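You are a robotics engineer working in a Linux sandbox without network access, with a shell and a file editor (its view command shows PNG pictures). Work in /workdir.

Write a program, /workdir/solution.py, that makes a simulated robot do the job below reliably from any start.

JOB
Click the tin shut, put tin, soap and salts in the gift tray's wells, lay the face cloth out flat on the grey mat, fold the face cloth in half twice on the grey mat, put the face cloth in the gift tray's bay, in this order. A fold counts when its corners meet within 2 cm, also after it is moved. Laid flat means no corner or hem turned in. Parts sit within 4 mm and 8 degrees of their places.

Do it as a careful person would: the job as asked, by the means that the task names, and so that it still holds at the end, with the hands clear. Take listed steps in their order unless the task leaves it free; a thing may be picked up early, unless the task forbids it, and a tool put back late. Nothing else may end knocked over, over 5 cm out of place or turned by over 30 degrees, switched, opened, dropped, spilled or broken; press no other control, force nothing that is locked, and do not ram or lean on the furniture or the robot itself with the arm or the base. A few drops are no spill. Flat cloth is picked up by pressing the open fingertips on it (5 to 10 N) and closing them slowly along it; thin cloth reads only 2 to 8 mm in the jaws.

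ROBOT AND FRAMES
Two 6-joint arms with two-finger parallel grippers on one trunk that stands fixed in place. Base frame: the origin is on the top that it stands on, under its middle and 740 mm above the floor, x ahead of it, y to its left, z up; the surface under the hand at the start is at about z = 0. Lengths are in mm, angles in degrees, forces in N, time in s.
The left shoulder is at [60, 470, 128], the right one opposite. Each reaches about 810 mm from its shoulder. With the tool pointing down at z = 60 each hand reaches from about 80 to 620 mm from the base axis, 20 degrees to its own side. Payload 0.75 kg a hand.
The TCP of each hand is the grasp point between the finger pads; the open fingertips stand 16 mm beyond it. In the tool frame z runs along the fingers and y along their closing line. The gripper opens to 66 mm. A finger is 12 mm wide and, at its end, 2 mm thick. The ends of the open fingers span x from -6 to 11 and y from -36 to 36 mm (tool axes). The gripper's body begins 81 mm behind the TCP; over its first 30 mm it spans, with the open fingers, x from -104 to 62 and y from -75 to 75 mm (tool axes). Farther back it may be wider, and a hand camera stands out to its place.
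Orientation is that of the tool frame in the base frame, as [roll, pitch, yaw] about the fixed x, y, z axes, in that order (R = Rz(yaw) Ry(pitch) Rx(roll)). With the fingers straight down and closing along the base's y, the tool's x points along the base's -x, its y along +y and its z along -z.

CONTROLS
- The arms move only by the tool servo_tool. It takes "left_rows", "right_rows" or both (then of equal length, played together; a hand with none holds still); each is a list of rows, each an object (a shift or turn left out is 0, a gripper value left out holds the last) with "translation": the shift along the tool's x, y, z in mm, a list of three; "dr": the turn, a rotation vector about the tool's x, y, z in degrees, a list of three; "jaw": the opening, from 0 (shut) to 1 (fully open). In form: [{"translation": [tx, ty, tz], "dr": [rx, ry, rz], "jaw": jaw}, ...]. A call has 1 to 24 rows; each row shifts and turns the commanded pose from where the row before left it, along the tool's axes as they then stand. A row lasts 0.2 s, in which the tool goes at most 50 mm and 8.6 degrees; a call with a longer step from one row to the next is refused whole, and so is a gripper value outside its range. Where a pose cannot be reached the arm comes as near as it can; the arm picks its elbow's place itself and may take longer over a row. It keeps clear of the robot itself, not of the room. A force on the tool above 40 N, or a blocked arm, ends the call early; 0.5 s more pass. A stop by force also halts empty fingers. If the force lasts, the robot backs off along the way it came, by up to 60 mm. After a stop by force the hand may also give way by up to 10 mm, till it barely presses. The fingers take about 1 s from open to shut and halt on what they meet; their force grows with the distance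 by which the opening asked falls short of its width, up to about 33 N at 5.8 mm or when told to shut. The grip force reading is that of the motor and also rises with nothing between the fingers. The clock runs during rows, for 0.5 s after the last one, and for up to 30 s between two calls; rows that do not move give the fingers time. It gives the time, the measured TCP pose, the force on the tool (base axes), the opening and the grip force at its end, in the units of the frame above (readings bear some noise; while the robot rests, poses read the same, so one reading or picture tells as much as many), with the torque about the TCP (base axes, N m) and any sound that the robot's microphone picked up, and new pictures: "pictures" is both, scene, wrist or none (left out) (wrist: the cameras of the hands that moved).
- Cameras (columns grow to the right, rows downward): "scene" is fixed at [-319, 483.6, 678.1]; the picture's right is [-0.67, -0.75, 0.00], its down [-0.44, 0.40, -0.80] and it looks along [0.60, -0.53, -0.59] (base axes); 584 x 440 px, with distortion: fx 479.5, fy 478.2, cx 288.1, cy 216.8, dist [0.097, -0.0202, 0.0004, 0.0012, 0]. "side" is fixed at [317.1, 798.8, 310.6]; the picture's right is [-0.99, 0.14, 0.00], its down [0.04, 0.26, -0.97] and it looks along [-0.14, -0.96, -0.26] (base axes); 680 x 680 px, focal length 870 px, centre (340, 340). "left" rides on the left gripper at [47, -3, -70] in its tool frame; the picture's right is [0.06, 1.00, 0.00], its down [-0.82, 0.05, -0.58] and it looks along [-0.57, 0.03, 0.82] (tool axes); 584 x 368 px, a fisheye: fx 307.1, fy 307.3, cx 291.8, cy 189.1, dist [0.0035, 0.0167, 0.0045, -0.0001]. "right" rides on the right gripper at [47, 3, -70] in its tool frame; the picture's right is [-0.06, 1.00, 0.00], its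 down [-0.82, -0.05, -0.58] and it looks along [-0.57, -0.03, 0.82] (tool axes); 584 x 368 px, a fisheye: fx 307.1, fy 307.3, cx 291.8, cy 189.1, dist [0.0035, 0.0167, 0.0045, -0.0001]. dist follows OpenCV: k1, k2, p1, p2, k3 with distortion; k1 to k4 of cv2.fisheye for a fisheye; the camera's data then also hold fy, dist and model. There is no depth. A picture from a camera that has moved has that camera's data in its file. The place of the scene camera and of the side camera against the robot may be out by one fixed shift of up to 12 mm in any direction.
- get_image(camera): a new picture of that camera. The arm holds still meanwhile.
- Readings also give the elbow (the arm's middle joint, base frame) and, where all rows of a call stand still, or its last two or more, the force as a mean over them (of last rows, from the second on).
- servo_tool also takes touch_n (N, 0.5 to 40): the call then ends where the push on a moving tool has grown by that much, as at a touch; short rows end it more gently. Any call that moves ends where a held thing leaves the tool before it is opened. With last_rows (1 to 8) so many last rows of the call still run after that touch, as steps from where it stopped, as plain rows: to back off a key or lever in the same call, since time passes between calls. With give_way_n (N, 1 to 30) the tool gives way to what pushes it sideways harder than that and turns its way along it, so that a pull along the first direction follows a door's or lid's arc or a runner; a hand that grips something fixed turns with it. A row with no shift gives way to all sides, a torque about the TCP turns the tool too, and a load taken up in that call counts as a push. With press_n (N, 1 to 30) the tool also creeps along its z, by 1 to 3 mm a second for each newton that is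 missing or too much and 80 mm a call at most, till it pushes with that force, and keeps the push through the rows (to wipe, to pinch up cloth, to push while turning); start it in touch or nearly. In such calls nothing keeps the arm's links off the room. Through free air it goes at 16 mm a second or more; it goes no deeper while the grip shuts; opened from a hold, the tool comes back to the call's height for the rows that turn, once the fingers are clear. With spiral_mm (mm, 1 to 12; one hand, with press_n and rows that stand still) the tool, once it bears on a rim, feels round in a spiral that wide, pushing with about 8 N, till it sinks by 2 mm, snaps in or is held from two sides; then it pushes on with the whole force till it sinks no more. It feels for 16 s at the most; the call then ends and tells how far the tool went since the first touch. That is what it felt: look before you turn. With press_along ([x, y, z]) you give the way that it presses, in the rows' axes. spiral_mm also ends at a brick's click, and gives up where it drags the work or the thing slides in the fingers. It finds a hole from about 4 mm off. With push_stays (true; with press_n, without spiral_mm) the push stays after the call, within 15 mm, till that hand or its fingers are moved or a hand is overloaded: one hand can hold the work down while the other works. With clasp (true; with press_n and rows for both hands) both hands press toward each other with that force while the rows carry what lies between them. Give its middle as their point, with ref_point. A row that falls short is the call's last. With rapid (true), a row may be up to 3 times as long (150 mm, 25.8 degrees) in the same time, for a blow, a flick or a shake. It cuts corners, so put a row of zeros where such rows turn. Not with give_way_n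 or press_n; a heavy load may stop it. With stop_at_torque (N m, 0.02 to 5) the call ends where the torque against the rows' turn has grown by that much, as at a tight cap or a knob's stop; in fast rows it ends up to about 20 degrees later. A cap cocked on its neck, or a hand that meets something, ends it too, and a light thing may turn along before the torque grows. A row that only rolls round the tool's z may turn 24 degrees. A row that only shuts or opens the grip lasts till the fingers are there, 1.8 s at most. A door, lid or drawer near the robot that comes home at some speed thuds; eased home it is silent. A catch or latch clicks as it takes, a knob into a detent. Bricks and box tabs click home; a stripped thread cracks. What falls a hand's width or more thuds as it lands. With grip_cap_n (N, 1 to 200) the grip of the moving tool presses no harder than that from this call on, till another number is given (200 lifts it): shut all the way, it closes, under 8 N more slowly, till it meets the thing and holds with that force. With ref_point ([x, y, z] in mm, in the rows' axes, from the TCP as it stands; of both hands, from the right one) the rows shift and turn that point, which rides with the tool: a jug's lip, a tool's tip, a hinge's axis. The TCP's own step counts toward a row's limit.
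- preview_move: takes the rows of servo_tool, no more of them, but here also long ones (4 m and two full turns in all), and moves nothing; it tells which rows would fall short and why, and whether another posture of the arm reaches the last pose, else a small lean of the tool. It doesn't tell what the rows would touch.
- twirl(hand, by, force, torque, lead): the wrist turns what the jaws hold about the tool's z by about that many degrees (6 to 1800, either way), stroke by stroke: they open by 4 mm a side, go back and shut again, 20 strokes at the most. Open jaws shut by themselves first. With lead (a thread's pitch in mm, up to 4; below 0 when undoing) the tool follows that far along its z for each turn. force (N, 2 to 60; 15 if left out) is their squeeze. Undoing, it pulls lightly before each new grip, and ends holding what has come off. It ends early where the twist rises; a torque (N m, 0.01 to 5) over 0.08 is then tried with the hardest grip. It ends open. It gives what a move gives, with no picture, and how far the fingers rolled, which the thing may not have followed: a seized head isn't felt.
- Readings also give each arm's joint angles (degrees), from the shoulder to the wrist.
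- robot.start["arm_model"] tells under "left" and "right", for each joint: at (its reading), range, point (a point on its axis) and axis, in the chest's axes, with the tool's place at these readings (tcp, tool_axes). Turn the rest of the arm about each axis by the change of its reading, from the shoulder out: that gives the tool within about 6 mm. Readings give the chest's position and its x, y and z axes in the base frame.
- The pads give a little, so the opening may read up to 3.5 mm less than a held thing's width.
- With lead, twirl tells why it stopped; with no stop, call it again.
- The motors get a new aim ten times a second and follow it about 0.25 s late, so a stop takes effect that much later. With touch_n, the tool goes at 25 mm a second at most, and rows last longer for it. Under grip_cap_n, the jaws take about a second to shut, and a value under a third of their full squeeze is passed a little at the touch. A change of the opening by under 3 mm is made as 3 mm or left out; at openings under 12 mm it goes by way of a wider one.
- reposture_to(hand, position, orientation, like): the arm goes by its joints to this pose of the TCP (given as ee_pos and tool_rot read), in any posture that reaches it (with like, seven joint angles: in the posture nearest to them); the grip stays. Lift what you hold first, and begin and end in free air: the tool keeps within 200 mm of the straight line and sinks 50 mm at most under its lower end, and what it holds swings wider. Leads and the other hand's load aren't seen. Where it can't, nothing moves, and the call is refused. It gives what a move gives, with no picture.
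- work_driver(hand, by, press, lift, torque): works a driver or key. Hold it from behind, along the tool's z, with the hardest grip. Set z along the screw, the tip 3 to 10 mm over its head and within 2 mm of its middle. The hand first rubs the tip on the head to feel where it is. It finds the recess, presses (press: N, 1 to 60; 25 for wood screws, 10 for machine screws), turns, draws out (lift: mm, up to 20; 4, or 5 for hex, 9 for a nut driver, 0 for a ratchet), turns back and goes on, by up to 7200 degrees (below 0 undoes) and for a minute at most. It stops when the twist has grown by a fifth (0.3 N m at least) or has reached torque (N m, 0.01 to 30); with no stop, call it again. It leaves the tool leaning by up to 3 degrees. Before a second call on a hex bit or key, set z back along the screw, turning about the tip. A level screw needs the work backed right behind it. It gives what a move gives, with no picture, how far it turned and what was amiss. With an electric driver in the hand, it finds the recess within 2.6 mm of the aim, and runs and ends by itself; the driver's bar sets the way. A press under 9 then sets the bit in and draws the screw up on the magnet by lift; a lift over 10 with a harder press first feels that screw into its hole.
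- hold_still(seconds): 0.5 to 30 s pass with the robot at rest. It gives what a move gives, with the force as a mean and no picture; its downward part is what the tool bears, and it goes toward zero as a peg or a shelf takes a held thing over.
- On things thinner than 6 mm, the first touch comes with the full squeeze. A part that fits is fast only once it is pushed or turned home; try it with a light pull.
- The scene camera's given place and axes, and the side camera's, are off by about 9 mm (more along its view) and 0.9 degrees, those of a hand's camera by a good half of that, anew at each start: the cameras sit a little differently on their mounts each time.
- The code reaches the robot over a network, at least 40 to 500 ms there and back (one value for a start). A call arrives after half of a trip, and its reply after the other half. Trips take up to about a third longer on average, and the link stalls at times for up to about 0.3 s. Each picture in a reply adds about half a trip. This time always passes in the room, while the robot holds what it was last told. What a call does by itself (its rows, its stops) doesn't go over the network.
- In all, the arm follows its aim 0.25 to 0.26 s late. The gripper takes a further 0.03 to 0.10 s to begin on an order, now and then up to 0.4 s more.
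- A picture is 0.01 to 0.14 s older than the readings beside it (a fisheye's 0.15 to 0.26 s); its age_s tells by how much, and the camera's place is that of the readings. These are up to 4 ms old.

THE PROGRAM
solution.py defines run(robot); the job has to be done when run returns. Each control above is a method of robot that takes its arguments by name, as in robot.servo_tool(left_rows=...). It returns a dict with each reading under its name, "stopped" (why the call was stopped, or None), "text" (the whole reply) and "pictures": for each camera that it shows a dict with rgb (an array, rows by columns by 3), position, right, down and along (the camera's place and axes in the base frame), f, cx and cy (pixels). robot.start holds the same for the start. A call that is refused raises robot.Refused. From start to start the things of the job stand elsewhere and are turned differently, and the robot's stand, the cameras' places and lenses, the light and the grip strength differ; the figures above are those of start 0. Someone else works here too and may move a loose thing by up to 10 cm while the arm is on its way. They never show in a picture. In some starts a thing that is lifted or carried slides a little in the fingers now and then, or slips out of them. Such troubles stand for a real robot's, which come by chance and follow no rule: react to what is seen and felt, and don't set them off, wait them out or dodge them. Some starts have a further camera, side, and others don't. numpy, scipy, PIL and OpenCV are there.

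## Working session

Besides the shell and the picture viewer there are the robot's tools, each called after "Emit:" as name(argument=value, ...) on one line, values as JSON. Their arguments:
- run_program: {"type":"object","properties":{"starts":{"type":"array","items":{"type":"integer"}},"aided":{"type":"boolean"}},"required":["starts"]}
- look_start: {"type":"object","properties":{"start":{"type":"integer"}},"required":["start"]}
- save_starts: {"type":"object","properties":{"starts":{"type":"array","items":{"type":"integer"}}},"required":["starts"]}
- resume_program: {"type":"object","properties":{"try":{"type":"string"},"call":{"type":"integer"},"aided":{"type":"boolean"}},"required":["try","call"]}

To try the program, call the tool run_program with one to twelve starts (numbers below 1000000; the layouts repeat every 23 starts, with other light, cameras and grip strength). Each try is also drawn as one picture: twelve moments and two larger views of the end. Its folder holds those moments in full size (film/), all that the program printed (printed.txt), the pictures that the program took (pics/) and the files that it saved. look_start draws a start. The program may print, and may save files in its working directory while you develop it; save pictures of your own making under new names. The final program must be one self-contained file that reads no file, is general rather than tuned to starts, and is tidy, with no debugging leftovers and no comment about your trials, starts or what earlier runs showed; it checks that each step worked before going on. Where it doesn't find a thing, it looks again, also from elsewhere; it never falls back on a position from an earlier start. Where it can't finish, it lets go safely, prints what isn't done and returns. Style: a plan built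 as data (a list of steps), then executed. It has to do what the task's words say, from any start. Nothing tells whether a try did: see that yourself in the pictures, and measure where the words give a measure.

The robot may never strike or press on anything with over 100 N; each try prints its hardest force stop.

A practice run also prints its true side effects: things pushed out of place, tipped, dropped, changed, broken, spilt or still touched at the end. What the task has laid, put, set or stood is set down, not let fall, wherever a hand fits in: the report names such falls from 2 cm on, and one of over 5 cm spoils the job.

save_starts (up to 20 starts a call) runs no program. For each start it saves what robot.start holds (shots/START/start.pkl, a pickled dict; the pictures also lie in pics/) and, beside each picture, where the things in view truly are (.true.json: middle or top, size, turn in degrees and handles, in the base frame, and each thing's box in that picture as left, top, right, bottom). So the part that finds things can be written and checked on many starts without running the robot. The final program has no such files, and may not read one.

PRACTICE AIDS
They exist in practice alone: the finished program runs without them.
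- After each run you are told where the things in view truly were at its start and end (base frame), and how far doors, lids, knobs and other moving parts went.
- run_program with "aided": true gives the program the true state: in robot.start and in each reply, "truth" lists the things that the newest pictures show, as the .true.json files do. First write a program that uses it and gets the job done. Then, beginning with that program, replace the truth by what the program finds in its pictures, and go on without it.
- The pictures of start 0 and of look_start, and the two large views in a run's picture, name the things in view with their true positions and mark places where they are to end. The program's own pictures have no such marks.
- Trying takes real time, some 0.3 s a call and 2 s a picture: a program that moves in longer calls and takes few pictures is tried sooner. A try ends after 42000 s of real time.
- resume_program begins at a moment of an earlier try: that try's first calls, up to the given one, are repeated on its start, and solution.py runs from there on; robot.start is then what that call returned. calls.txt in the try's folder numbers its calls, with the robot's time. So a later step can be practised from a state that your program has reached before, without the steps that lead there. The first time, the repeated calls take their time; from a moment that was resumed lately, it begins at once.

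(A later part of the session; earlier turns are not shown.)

```bash
cd /workdir; cp tmp/final_097.py solution.py; sed -n '/snap 8/,/snap 9/p' runs/104_start727/trace.txt | cut -c1-200
```

```text
   snap 8 174
#175 t448.8 w518 R [ 237.9 -240.3  124.3] F[0. 0. 2.] g0.0/26  
#176 t449.8 w518 R [ 235.4 -242.8   74.4] F[0. 1. 3.] g0.0/26  
#177 t451.0 w519 R [ 235.3 -240.9   38.2] F[0. 1. 3.] g0.0/26  
#178 t451.9 w520 R [ 234.6 -240.4   28.9] F[1. 1. 4.] g0.0/26  
#179 t454.7 w526 R [ 237.9 -282.7   20.9] F[2. 7. 8.] g0.0/26  
#180 t455.9 w529 R [ 237.6 -288.2   64.2] F[ 1.  1. -6.] g0.0/26  
#181 t461.4 w531 R [ 240.3 -181.1  281.2] F[-2. -6. -5.] g66.0/0  
#182 t462.8 w533 R [ 240.9 -171.1  297.6] F[-1. -4. -4.] g66.0/0 ['right'] 
#183 t465.5 w535 R [ 241.1 -170.8  297.8] F[-2. -3. -4.] g0.0/23 ['right'] 
   view [ 228.1 -180.9] area 0.50 open 1.00
   cloth [[160, -319, 3], [155, -312, 14], [176, -39, 15], [172, -44, 5]] 0.51 19.0
!  lined [  0. -47.] [  2. -43.] <0.51 [ 14 274  12 275]>
!  strip [286. 137. 278. 141.] 2.7
   true [[160, -319, 3], [155, -312, 14], [176, -39, 15], [172, -44, 5]] way [0.0873, 0.9962] o [167.6, -37.3]
!  plan 10 [(0, 45, 8)] -281,17,3 -275,11,14 -1,9,15 -6,5,5
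#184 t468.0 w536 R [ 203.7 -304.8   75. ] F[0. 0. 3.] g60.2/0  
#185 t469.4 w537 R [ 203.2 -304.3   59.6] F[1. 1. 4.] g60.2/0 ['right'] 
!  corner [-0.3 -0.1]
#186 t470.6 w538 R [ 202.4 -304.6   39.8] F[0. 1. 4.] g60.2/0  
#187 t471.4 w539 R [ 202.8 -304.4   30.1] F[-1.  1.  3.] g60.2/0  
#188 t475.9 w551 R [ 203.7 -302.1   19. ] F[-1. -1.  5.] g10.4/32  
   true [[172, -323, 3], [163, -318, 13], [171, -61, 15], [167, -67, 5]] way [0.0873, 0.9962] o [167.6, -37.3]
!  took [10.4] [array([2., 2., 5.])] -284,29,3 -280,20,13 -23,5,15 -30,2,5
#189 t477.4 w556 R [ 202.4 -312.5   33.8] F[ 3.  4. -3.] g8.6/26  
   true [[174, -339, 26], [162, -332, 27], [169, -75, 15], [165, -80, 5]] way [0.0873, 0.9962] o [164.5, -72.1]
!  taut [array([ 198.3, -314.4,   18.3])] -265,33,26 -259,20,27 -2,5,15 -8,1,5
#190 t480.4 w568 R [ 206.7 -218.3  120.9] F[-2. -4. -1.] g8.6/25 ['right'] 
!  corner [-0.2 -6.4]
   true [[179, -247, 116], [166, -239, 119], [169, -78, 15], [164, -83, 5]] way [0.0873, 0.9962] o [164.4, -78.5]
!  apex ['50.3'] -167,29,116 -160,16,119 1,5,15 -5,0,5
#191 t483.4 w579 R [ 209.3 -116.8   67.4] F[-3. -9.  1.] g6.8/21  
#192 t484.9 w583 R [ 207.6 -111.5   41. ] F[ 0. -0.  4.] g7.0/20  
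   true [[188, -146, 54], [167, -137, 48], [168, -78, 13], [164, -83, 5]] way [0.0873, 0.9962] o [164.4, -78.5]
!  down [array([0., 1., 0.])] -65,29,54 -58,8,48 1,4,13 -5,0,5
#193 t486.5 w586 R [ 207.1 -111.3   40.2] F[0. 1. 2.] g39.8/0  
   true [[183, -165, 50], [171, -74, 49], [168, -78, 14], [164, -83, 5]] way [0.0873, 0.9962] o [164.4, -78.5]
!  open -85,26,50 5,6,49 1,4,14 -5,0,5
#194 t489.7 w592 R [203.5 -87.5 110. ] F[ 2.  8. -1.] g39.8/0 ['right'] 
   true [[160, -78, 19], [163, -62, 14], [167, -78, 8], [164, -83, 3]] way [0.0873, 0.9962] o [164.4, -78.5]
   cloth [[160, -78, 19], [163, -62, 14], [167, -78, 8], [164, -83, 3]] 0.28 39.0
!  done 0,-4,19 16,-3,14 1,3,8 -5,0,3 <4:21 al[-3 13 -2 -8] ac[-3 -2  4  1] z[19 14  8  3] top39>
#195 t492.2 w593 R [ 179.1 -158.7   47.4] F[-0.  0.  3.] g0.0/25  
#196 t494.6 w599 R [181.7 -81.1  41.6] F[-2. -6. -0.] g0.0/26  
#197 t496.6 w601 R [181.1 -82.   75.8] F[-0.  1. -5.] g65.5/0 ['right'] 
   true [[160, -77, 19], [163, -62, 14], [167, -78, 8], [164, -83, 3]] way [0.0873, 0.9962] o [164.4, -78.5]
   cloth [[160, -77, 19], [163, -62, 14], [167, -78, 8], [164, -83, 3]] 0.28 39.0
!  wiped 1,-4,19 16,-3,14 1,3,8 -5,0,3 <4:21 al[-2 13 -3 -8] ac[-3 -2  4  1] z[19 14  8  3] top39>
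#198 t499.3 w603 R [ 233.9 -141.6  227.2] F[1. 7. 2.] g65.5/0 ['right'] 
#199 t502.0 w605 R [ 234.6 -142.4  227.8] F[1. 6. 1.] g0.0/25 ['right'] 
   view [ 221.8 -139.8] area 0.26 open 0.98
#200 t507.6 w608 R [ 233.3 -132.4  242.9] F[-2. -4. -2.] g66.0/0  
#201 t512.4 w611 R [ 223.1 -130.7  254.5] F[-0.  1. -4.] g66.0/0 ['right'] 
#202 t515.1 w614 R [ 222.8 -131.1  256. ] F[-0.  1. -1.] g0.0/26 ['right'] 
   view [ 221.9 -138.4] area 0.26 open 1.00
!  square [141. 140. 151. 141.] 3.3
   snap 9 202
```

```bash
cd /workdir; cmp solution.py tmp/final_097.py && echo same; wc solution.py; cat tmp/r97.py | head -50; cat dev/addrun.py | head -40
```

```text
same
  2281  13257 114055 solution.py
R=[
(712,(257,166,-144),(373,120),(313,75,-144),(257,35),[[162,185,44],[148,199,34],[149,199,22],[181,210,9]],(241,185)),
(713,(278,174,147),(279,49),(215,88,147),(156,127),[[291,290,36],[290,304,22],[295,300,15],[287,293,12]],(302,207)),
(714,(260,129,89),(152,64),(155,139,89),(155,207),[[234,182,31],[230,192,21],[232,194,16],[230,181,9]],(299,124)),
(715,(286,260,31),(174,315),(236,355,31),(296,390),[[228,246,30],[222,257,21],[227,255,14],[232,250,10]],(309,215)),
(716,(250,194,-96),(363,251),(354,177,-95),(347,108),[[156,262,28],[153,268,16],[168,272,12],[161,257,9]],(206,185)),
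(717,(196,212,-86),(296,288),(302,214,-86),(307,144),[[114,252,39],[107,275,35],[103,273,27],[98,269,11]],(156,194)),
(718,(287,223,105),(200,131),(184,203,105),(165,270),[[253,274,31],[247,279,22],[253,284,16],[256,271,10]],(326,222)),
(719,(234,189,-173),(316,92),(241,83,-172),(172,74),[[170,285,39],[166,295,31],[172,297,24],[174,280,9]],(230,224)),
(720,(253,185,-175),(328,84),(254,80,-175),(185,73),[[196,285,30],[194,297,20],[199,293,15],[207,288,9]],(254,218)),
(721,(260,69,40),(141,107),(200,155,40),(251,200),[[201,18,26],[197,35,20],[203,24,15],[203,19,10]],(292,13)),
(722,(256,217,-136),(377,189),(326,136,-136),(276,89),[[243,319,28],[250,331,22],[249,326,16],[236,327,12]],(231,237)),
(723,(269,206,-8),(219,321),(292,309,-8),(359,300),[[218,238,30],[217,248,19],[223,247,14],[217,240,9]],(262,162)),
]
import sys,numpy as np
run=int(sys.argv[1]); exec(open('/workdir/tmp/r%d.py'%run).read())
exec(open('/workdir/dev/t94.py').read().split('if __name__')[0]); judge([r[:6] for r in R])
s=open('/workdir/dev/ends.py').read()
if 'ENDS[%d]'%run not in s: open('/workdir/dev/ends.py','a').write('\nENDS[%d]=%r\n'%(run,{r[0]:(r[6],r[5]) for r in R}))
exec(open('/workdir/dev/t104.py').read().split('if __name__')[0])
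for r,v in zip(R,data([run])[1]): print(r[0],'p t A B',f(v),'%.1f'%mx(v))
```

```bash
cd /workdir; ls src; ls
```

```text
a_base.py
b_rig.py
c_edges.py
d_world.py
e_cloth_view.py
f_parts_view.py
g_packer.py
h_hands.py
i_folder.py
z_plan.py
dev
pics
runs
shots
sim
solution.py
src
start0
tmp
```

Emit:
run_program(starts=[736,737,738,739,740,741,742,743,744,745,746,747])

```text
start 736: the program ran to its end; ended at 508 s after 190 calls; force stops 0; side effects: none; picture: runs/105_start736/film.png
truly, at the start (base frame, mm): scrub tin middle [314.0, 137.0, 23.0], turned 147.0 degrees; soap bar middle [282.0, 269.0, 20.0], turned 139.0 degrees; bath salt tube middle [228.0, 189.0, 37.0], turned 147.0 degrees; tin lid middle [364.0, 220.0, 12.0], turned 147.0 degrees; face cloth middle [283.0, -546.0, 22.0], its own corners [[252.0, -615.0, 6.0], [335.0, -558.0, 3.0], [316.0, -410.0, 3.0], [188.0, -594.0, 5.0]], 33% lying open; grey mat top [185.0, -160.0, 0.0], turned 90.0 degrees; gift tray's bay top [300.0, 209.0, 6.0], turned 147.0 degrees; gift tray middle [278.0, 174.0, 12.0], turned 147.0 degrees
truly, at the end (base frame, mm): scrub tin middle [277.0, 48.0, 29.0], turned 145.0 degrees; soap bar middle [215.0, 89.0, 28.0], turned 147.0 degrees; bath salt tube middle [156.0, 126.0, 37.0], turned 148.0 degrees; tin lid middle [277.0, 48.0, 44.0], turned 148.0 degrees; face cloth middle [302.0, 199.0, 22.0], its own corners [[288.0, 288.0, 27.0], [288.0, 297.0, 11.0], [293.0, 288.0, 9.0], [296.0, 271.0, 9.0]], 26% lying open; grey mat top [185.0, -160.0, 0.0], turned 90.0 degrees; gift tray's bay top [300.0, 208.0, 6.0], turned 147.0 degrees; gift tray middle [278.0, 174.0, 12.0], turned 147.0 degrees

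start 737: the program ran to its end; ended at 509 s after 194 calls; force stops 0; side effects: none; picture: runs/105_start737/film.png
truly, at the start (base frame, mm): scrub tin middle [242.0, 87.0, 23.0], turned 88.0 degrees; soap bar middle [340.0, 181.0, 20.0], turned 80.0 degrees; bath salt tube middle [244.0, 187.0, 37.0], turned 88.0 degrees; tin lid middle [339.0, 85.0, 12.0], turned 88.0 degrees; face cloth middle [306.0, -437.0, 22.0], its own corners [[272.0, -508.0, 3.0], [355.0, -454.0, 3.0], [352.0, -302.0, 3.0], [209.0, -481.0, 4.0]], 33% lying open; grey mat top [185.0, -110.0, 0.0], turned 90.0 degrees; gift tray's bay top [297.0, 135.0, 6.0], turned 88.0 degrees; gift tray middle [256.0, 136.0, 12.0], turned 88.0 degrees
truly, at the end (base frame, mm): scrub tin middle [148.0, 73.0, 29.0], turned 85.0 degrees; soap bar middle [151.0, 146.0, 28.0], turned 88.0 degrees; bath salt tube middle [152.0, 216.0, 37.0], turned 87.0 degrees; tin lid middle [148.0, 73.0, 44.0], turned 88.0 degrees; face cloth middle [295.0, 132.0, 19.0], its own corners [[236.0, 196.0, 31.0], [227.0, 204.0, 22.0], [239.0, 206.0, 17.0], [229.0, 196.0, 10.0]], 26% lying open; grey mat top [185.0, -110.0, 0.0], turned 90.0 degrees; gift tray's bay top [297.0, 135.0, 6.0], turned 88.0 degrees; gift tray middle [256.0, 136.0, 12.0], turned 88.0 degrees; cotton bud pot middle [675.0, -380.0, 48.0], turned -75.0 degrees; jar candle middle [665.0, -500.0, 45.0], turned -100.0 degrees

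start 738: the program ran to its end; ended at 466 s after 184 calls; force stops 0; side effects: none; picture: runs/105_start738/film.png
truly, at the start (base frame, mm): scrub tin middle [237.0, 244.0, 23.0], turned 31.0 degrees; soap bar middle [369.0, 215.0, 20.0], turned 23.0 degrees; bath salt tube middle [322.0, 298.0, 37.0], turned 31.0 degrees; tin lid middle [289.0, 162.0, 12.0], turned 31.0 degrees; face cloth middle [350.0, -419.0, 20.0], its own corners [[304.0, -480.0, 3.0], [398.0, -448.0, 3.0], [419.0, -292.0, 3.0], [246.0, -448.0, 4.0]], 35% lying open; grey mat top [185.0, -110.0, 0.0], turned 90.0 degrees; gift tray's bay top [307.0, 225.0, 6.0], turned 31.0 degrees; gift tray middle [286.0, 260.0, 12.0], turned 31.0 degrees
truly, at the end (base frame, mm): scrub tin middle [173.0, 315.0, 29.0], turned 29.0 degrees; soap bar middle [237.0, 353.0, 28.0], turned 31.0 degrees; bath salt tube middle [295.0, 390.0, 37.0], turned 30.0 degrees; tin lid middle [173.0, 315.0, 44.0], turned 30.0 degrees; face cloth middle [313.0, 221.0, 21.0], its own corners [[233.0, 245.0, 33.0], [222.0, 249.0, 22.0], [225.0, 242.0, 14.0], [226.0, 233.0, 11.0]], 26% lying open; grey mat top [185.0, -110.0, 0.0], turned 90.0 degrees; gift tray's bay top [307.0, 225.0, 6.0], turned 31.0 degrees; gift tray middle [286.0, 260.0, 12.0], turned 31.0 degrees; cotton bud pot middle [675.0, -380.0, 48.0], turned -75.0 degrees; jar candle middle [665.0, -500.0, 45.0], turned -100.0 degrees

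start 739: the program ran to its end; ended at 489 s after 184 calls; force stops 0; side effects: none; picture: runs/105_start739/film.png
truly, at the start (base frame, mm): scrub tin middle [267.0, 243.0, 23.0], turned -96.0 degrees; soap bar middle [163.0, 155.0, 20.0], turned -104.0 degrees; bath salt tube middle [259.0, 143.0, 37.0], turned -96.0 degrees; tin lid middle [170.0, 251.0, 12.0], turned -96.0 degrees; face cloth middle [283.0, -552.0, 21.0], its own corners [[271.0, -627.0, 5.0], [336.0, -551.0, 3.0], [285.0, -411.0, 3.0], [194.0, -623.0, 4.0]], 34% lying open; grey mat top [185.0, -210.0, 0.0], turned 90.0 degrees; gift tray's bay top [209.0, 198.0, 6.0], turned -96.0 degrees; gift tray middle [250.0, 194.0, 12.0], turned -96.0 degrees
truly, at the end (base frame, mm): scrub tin middle [362.0, 250.0, 29.0], turned -101.0 degrees; soap bar middle [355.0, 177.0, 28.0], turned -95.0 degrees; bath salt tube middle [347.0, 108.0, 37.0], turned -96.0 degrees; tin lid middle [362.0, 250.0, 44.0], turned -96.0 degrees; face cloth middle [207.0, 196.0, 21.0], its own corners [[160.0, 267.0, 38.0], [156.0, 280.0, 31.0], [167.0, 279.0, 21.0], [156.0, 271.0, 10.0]], 26% lying open; grey mat top [185.0, -210.0, 0.0], turned 90.0 degrees; gift tray's bay top [209.0, 198.0, 6.0], turned -96.0 degrees; gift tray middle [250.0, 194.0, 12.0], turned -96.0 degrees

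start 740: the program ran to its end; ended at 546 s after 178 calls; force stops 0; side effects: none; picture: runs/105_start740/film.png
truly, at the start (base frame, mm): scrub tin middle [204.0, 263.0, 23.0], turned -86.0 degrees; soap bar middle [118.0, 158.0, 20.0], turned -94.0 degrees; bath salt tube middle [213.0, 163.0, 37.0], turned -86.0 degrees; tin lid middle [108.0, 254.0, 12.0], turned -86.0 degrees; face cloth middle [310.0, -505.0, 20.0], its own corners [[286.0, -575.0, 4.0], [364.0, -515.0, 3.0], [335.0, -363.0, 3.0], [205.0, -560.0, 4.0]], 35% lying open; grey mat top [185.0, -210.0, 0.0], turned 90.0 degrees; gift tray's bay top [155.0, 209.0, 6.0], turned -86.0 degrees; gift tray middle [196.0, 212.0, 12.0], turned -86.0 degrees
truly, at the end (base frame, mm): scrub tin middle [297.0, 289.0, 29.0], turned -89.0 degrees; soap bar middle [301.0, 214.0, 28.0], turned -86.0 degrees; bath salt tube middle [307.0, 144.0, 37.0], turned -86.0 degrees; tin lid middle [297.0, 289.0, 44.0], turned -86.0 degrees; face cloth middle [152.0, 197.0, 18.0], its own corners [[93.0, 264.0, 29.0], [90.0, 277.0, 20.0], [92.0, 269.0, 13.0], [92.0, 257.0, 9.0]], 27% lying open; grey mat top [185.0, -210.0, 0.0], turned 90.0 degrees; gift tray's bay top [155.0, 209.0, 6.0], turned -86.0 degrees; gift tray middle [196.0, 212.0, 12.0], turned -86.0 degrees

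start 741: the program ran to its end; ended at 628 s after 237 calls; force stops 0; side effects: none; picture: runs/105_start741/film.png
truly, at the start (base frame, mm): scrub tin middle [288.0, 172.0, 23.0], turned 105.0 degrees; soap bar middle [354.0, 290.0, 20.0], turned 97.0 degrees; bath salt tube middle [261.0, 268.0, 37.0], turned 105.0 degrees; tin lid middle [381.0, 198.0, 12.0], turned 105.0 degrees; face cloth middle [271.0, -333.0, 21.0], its own corners [[260.0, -407.0, 5.0], [327.0, -338.0, 3.0], [285.0, -192.0, 3.0], [178.0, -399.0, 5.0]], 35% lying open; grey mat top [185.0, -60.0, 0.0], turned 90.0 degrees; gift tray's bay top [327.0, 233.0, 6.0], turned 105.0 degrees; gift tray middle [287.0, 223.0, 12.0], turned 105.0 degrees; cotton bud pot middle [675.0, -330.0, 48.0], turned -75.0 degrees
truly, at the end (base frame, mm): scrub tin middle [201.0, 131.0, 29.0], turned 100.0 degrees; soap bar middle [183.0, 203.0, 28.0], turned 105.0 degrees; bath salt tube middle [165.0, 270.0, 37.0], turned 104.0 degrees; tin lid middle [201.0, 131.0, 44.0], turned 104.0 degrees; face cloth middle [324.0, 221.0, 19.0], its own corners [[254.0, 274.0, 34.0], [247.0, 282.0, 22.0], [257.0, 288.0, 16.0], [260.0, 278.0, 9.0]], 25% lying open; grey mat top [185.0, -60.0, 0.0], turned 90.0 degrees; gift tray's bay top [327.0, 233.0, 6.0], turned 105.0 degrees; gift tray middle [287.0, 223.0, 12.0], turned 105.0 degrees; jar candle middle [665.0, -450.0, 45.0], turned -100.0 degrees; cotton bud pot middle [675.0, -330.0, 48.0], turned -75.0 degrees

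start 742: the program ran to its end; ended at 513 s after 203 calls; force stops 0; side effects: none; picture: runs/105_start742/film.png
truly, at the start (base frame, mm): scrub tin middle [285.0, 184.0, 23.0], turned -172.0 degrees; soap bar middle [176.0, 264.0, 20.0], turned 180.0 degrees; bath salt tube middle [186.0, 169.0, 37.0], turned -172.0 degrees; tin lid middle [270.0, 280.0, 12.0], turned -172.0 degrees; face cloth middle [277.0, -406.0, 22.0], its own corners [[249.0, -476.0, 6.0], [329.0, -418.0, 3.0], [301.0, -267.0, 3.0], [179.0, -457.0, 4.0]], 33% lying open; grey mat top [185.0, -110.0, 0.0], turned 90.0 degrees; gift tray's bay top [229.0, 230.0, 6.0], turned -172.0 degrees; gift tray middle [234.0, 189.0, 12.0], turned -172.0 degrees; cotton bud pot middle [675.0, -380.0, 48.0], turned -75.0 degrees; jar candle middle [665.0, -500.0, 45.0], turned -100.0 degrees
truly, at the end (base frame, mm): scrub tin middle [315.0, 93.0, 29.0], turned -173.0 degrees; soap bar middle [241.0, 84.0, 28.0], turned -172.0 degrees; bath salt tube middle [172.0, 74.0, 37.0], turned -173.0 degrees; tin lid middle [315.0, 93.0, 44.0], turned -172.0 degrees; face cloth middle [233.0, 226.0, 21.0], its own corners [[158.0, 279.0, 29.0], [153.0, 279.0, 19.0], [165.0, 290.0, 12.0], [163.0, 276.0, 10.0]], 25% lying open; grey mat top [185.0, -110.0, 0.0], turned 90.0 degrees; gift tray's bay top [229.0, 230.0, 6.0], turned -172.0 degrees; gift tray middle [234.0, 189.0, 12.0], turned -172.0 degrees; cotton bud pot middle [675.0, -380.0, 48.0], turned -75.0 degrees

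start 743: the program ran to its end; ended at 518 s after 181 calls; force stops 0; side effects: none; picture: runs/105_start743/film.png
truly, at the start (base frame, mm): scrub tin middle [304.0, 177.0, 23.0], turned -175.0 degrees; soap bar middle [198.0, 263.0, 20.0], turned 177.0 degrees; bath salt tube middle [204.0, 167.0, 37.0], turned -175.0 degrees; tin lid middle [294.0, 274.0, 12.0], turned -175.0 degrees; face cloth middle [316.0, -575.0, 21.0], its own corners [[284.0, -648.0, 5.0], [366.0, -592.0, 3.0], [358.0, -439.0, 3.0], [211.0, -613.0, 5.0]], 34% lying open; grey mat top [185.0, -210.0, 0.0], turned 90.0 degrees; gift tray's bay top [250.0, 226.0, 6.0], turned -175.0 degrees; gift tray middle [253.0, 185.0, 12.0], turned -175.0 degrees; cotton bud pot middle [675.0, -480.0, 48.0], turned -75.0 degrees
truly, at the end (base frame, mm): scrub tin middle [330.0, 86.0, 29.0], turned -179.0 degrees; soap bar middle [254.0, 77.0, 28.0], turned -175.0 degrees; bath salt tube middle [186.0, 73.0, 37.0], turned -175.0 degrees; tin lid middle [330.0, 86.0, 44.0], turned -177.0 degrees; face cloth middle [249.0, 216.0, 18.0], its own corners [[181.0, 278.0, 28.0], [177.0, 287.0, 16.0], [186.0, 288.0, 11.0], [184.0, 271.0, 9.0]], 26% lying open; grey mat top [185.0, -210.0, 0.0], turned 90.0 degrees; gift tray's bay top [250.0, 226.0, 6.0], turned -175.0 degrees; gift tray middle [253.0, 185.0, 12.0], turned -175.0 degrees; cotton bud pot middle [675.0, -480.0, 48.0], turned -75.0 degrees

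start 744: the program ran to its end; ended at 501 s after 199 calls; force stops 0; side effects: none; picture: runs/105_start744/film.png
truly, at the start (base frame, mm): scrub tin middle [213.0, 35.0, 23.0], turned 41.0 degrees; soap bar middle [349.0, 29.0, 20.0], turned 33.0 degrees; bath salt tube middle [287.0, 102.0, 37.0], turned 41.0 degrees; tin lid middle [279.0, -37.0, 12.0], turned 41.0 degrees; face cloth middle [294.0, -451.0, 21.0], its own corners [[263.0, -521.0, 5.0], [346.0, -465.0, 3.0], [330.0, -313.0, 3.0], [199.0, -499.0, 6.0]], 34% lying open; grey mat top [185.0, -160.0, 0.0], turned 90.0 degrees; gift tray's bay top [286.0, 28.0, 6.0], turned 41.0 degrees; cotton bud pot middle [675.0, -430.0, 48.0], turned -75.0 degrees; jar candle middle [665.0, -550.0, 45.0], turned -100.0 degrees
truly, at the end (base frame, mm): scrub tin middle [143.0, 111.0, 29.0], turned 29.0 degrees; soap bar middle [203.0, 157.0, 28.0], turned 39.0 degrees; bath salt tube middle [255.0, 201.0, 37.0], turned 43.0 degrees; tin lid middle [143.0, 111.0, 44.0], turned 32.0 degrees; face cloth middle [293.0, 29.0, 21.0], its own corners [[305.0, 113.0, 30.0], [312.0, 124.0, 20.0], [309.0, 115.0, 14.0], [306.0, 112.0, 9.0]], 25% lying open; grey mat top [185.0, -160.0, 0.0], turned 90.0 degrees; gift tray's bay top [287.0, 38.0, 6.0], turned 39.0 degrees; gift tray middle [262.0, 70.0, 12.0], turned 39.0 degrees; cotton bud pot middle [675.0, -430.0, 48.0], turned -75.0 degrees

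start 745: the program ran to its end; ended at 434 s after 171 calls; force stops 0; side effects: none; picture: runs/105_start745/film.png
truly, at the start (base frame, mm): scrub tin middle [299.0, 244.0, 23.0], turned -136.0 degrees; soap bar middle [163.0, 243.0, 20.0], turned -144.0 degrees; bath salt tube middle [229.0, 173.0, 37.0], turned -136.0 degrees; tin lid middle [230.0, 312.0, 12.0], turned -136.0 degrees; face cloth middle [305.0, -537.0, 21.0], its own corners [[285.0, -610.0, 7.0], [361.0, -547.0, 3.0], [327.0, -397.0, 3.0], [213.0, -598.0, 4.0]], 34% lying open; grey mat top [185.0, -210.0, 0.0], turned 90.0 degrees; gift tray's bay top [226.0, 247.0, 6.0], turned -136.0 degrees; gift tray middle [255.0, 218.0, 12.0], turned -136.0 degrees
truly, at the end (base frame, mm): scrub tin middle [377.0, 190.0, 29.0], turned -140.0 degrees; soap bar middle [324.0, 138.0, 28.0], turned -136.0 degrees; bath salt tube middle [274.0, 89.0, 37.0], turned -137.0 degrees; tin lid middle [377.0, 190.0, 44.0], turned -136.0 degrees; face cloth middle [224.0, 242.0, 21.0], its own corners [[240.0, 325.0, 26.0], [245.0, 340.0, 15.0], [230.0, 331.0, 13.0], [227.0, 327.0, 9.0]], 26% lying open; grey mat top [185.0, -210.0, 0.0], turned 90.0 degrees; gift tray's bay top [226.0, 247.0, 6.0], turned -136.0 degrees; gift tray middle [255.0, 218.0, 12.0], turned -136.0 degrees; cotton bud pot middle [675.0, -480.0, 48.0], turned -75.0 degrees

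start 746: the program ran to its end; ended at 512 s after 178 calls; force stops 0; side effects: none; picture: runs/105_start746/film.png
truly, at the start (base frame, mm): scrub tin middle [221.0, 225.0, 23.0], turned -9.0 degrees; soap bar middle [304.0, 118.0, 20.0], turned -17.0 degrees; bath salt tube middle [321.0, 212.0, 37.0], turned -9.0 degrees; tin lid middle [209.0, 129.0, 12.0], turned -9.0 degrees; face cloth middle [302.0, -391.0, 21.0], its own corners [[282.0, -464.0, 8.0], [356.0, -397.0, 3.0], [315.0, -250.0, 3.0], [216.0, -455.0, 5.0]], 33% lying open; grey mat top [185.0, -110.0, 0.0], turned 90.0 degrees; gift tray's bay top [263.0, 165.0, 6.0], turned -9.0 degrees; gift tray middle [269.0, 206.0, 12.0], turned -9.0 degrees; cotton bud pot middle [675.0, -380.0, 48.0], turned -75.0 degrees
truly, at the end (base frame, mm): scrub tin middle [219.0, 321.0, 29.0], turned -13.0 degrees; soap bar middle [291.0, 309.0, 28.0], turned -8.0 degrees; bath salt tube middle [359.0, 300.0, 37.0], turned -9.0 degrees; tin lid middle [219.0, 321.0, 44.0], turned -8.0 degrees; face cloth middle [256.0, 155.0, 19.0], its own corners [[208.0, 229.0, 31.0], [199.0, 233.0, 15.0], [212.0, 241.0, 14.0], [220.0, 235.0, 9.0]], 26% lying open; grey mat top [185.0, -110.0, 0.0], turned 90.0 degrees; gift tray's bay top [263.0, 165.0, 6.0], turned -8.0 degrees; gift tray middle [269.0, 206.0, 12.0], turned -8.0 degrees; cotton bud pot middle [675.0, -380.0, 48.0], turned -75.0 degrees; jar candle middle [665.0, -500.0, 45.0], turned -100.0 degrees

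start 747: the program ran to its end; ended at 459 s after 170 calls; force stops 0; side effects: none; picture: runs/105_start747/film.png
truly, at the start (base frame, mm): scrub tin middle [231.0, 211.0, 23.0], turned -39.0 degrees; soap bar middle [249.0, 76.0, 20.0], turned -47.0 degrees; bath salt tube middle [311.0, 150.0, 37.0], turned -39.0 degrees; tin lid middle [172.0, 134.0, 12.0], turned -39.0 degrees; face cloth middle [285.0, -480.0, 23.0], its own corners [[284.0, -554.0, 6.0], [335.0, -471.0, 3.0], [251.0, -342.0, 3.0], [225.0, -564.0, 4.0]], 31% lying open; grey mat top [185.0, -210.0, 0.0], turned 90.0 degrees; gift tray's bay top [237.0, 138.0, 6.0], turned -39.0 degrees; gift tray middle [263.0, 170.0, 12.0], turned -39.0 degrees; cotton bud pot middle [675.0, -480.0, 48.0], turned -75.0 degrees
truly, at the end (base frame, mm): scrub tin middle [277.0, 294.0, 29.0], turned -39.0 degrees; soap bar middle [335.0, 249.0, 28.0], turned -39.0 degrees; bath salt tube middle [388.0, 205.0, 37.0], turned -39.0 degrees; tin lid middle [277.0, 294.0, 44.0], turned -36.0 degrees; face cloth middle [238.0, 132.0, 21.0], its own corners [[242.0, 218.0, 36.0], [245.0, 227.0, 18.0], [253.0, 220.0, 11.0], [239.0, 213.0, 12.0]], 25% lying open; grey mat top [185.0, -210.0, 0.0], turned 90.0 degrees; gift tray's bay top [238.0, 138.0, 6.0], turned -39.0 degrees; gift tray middle [263.0, 170.0, 12.0], turned -39.0 degrees
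```

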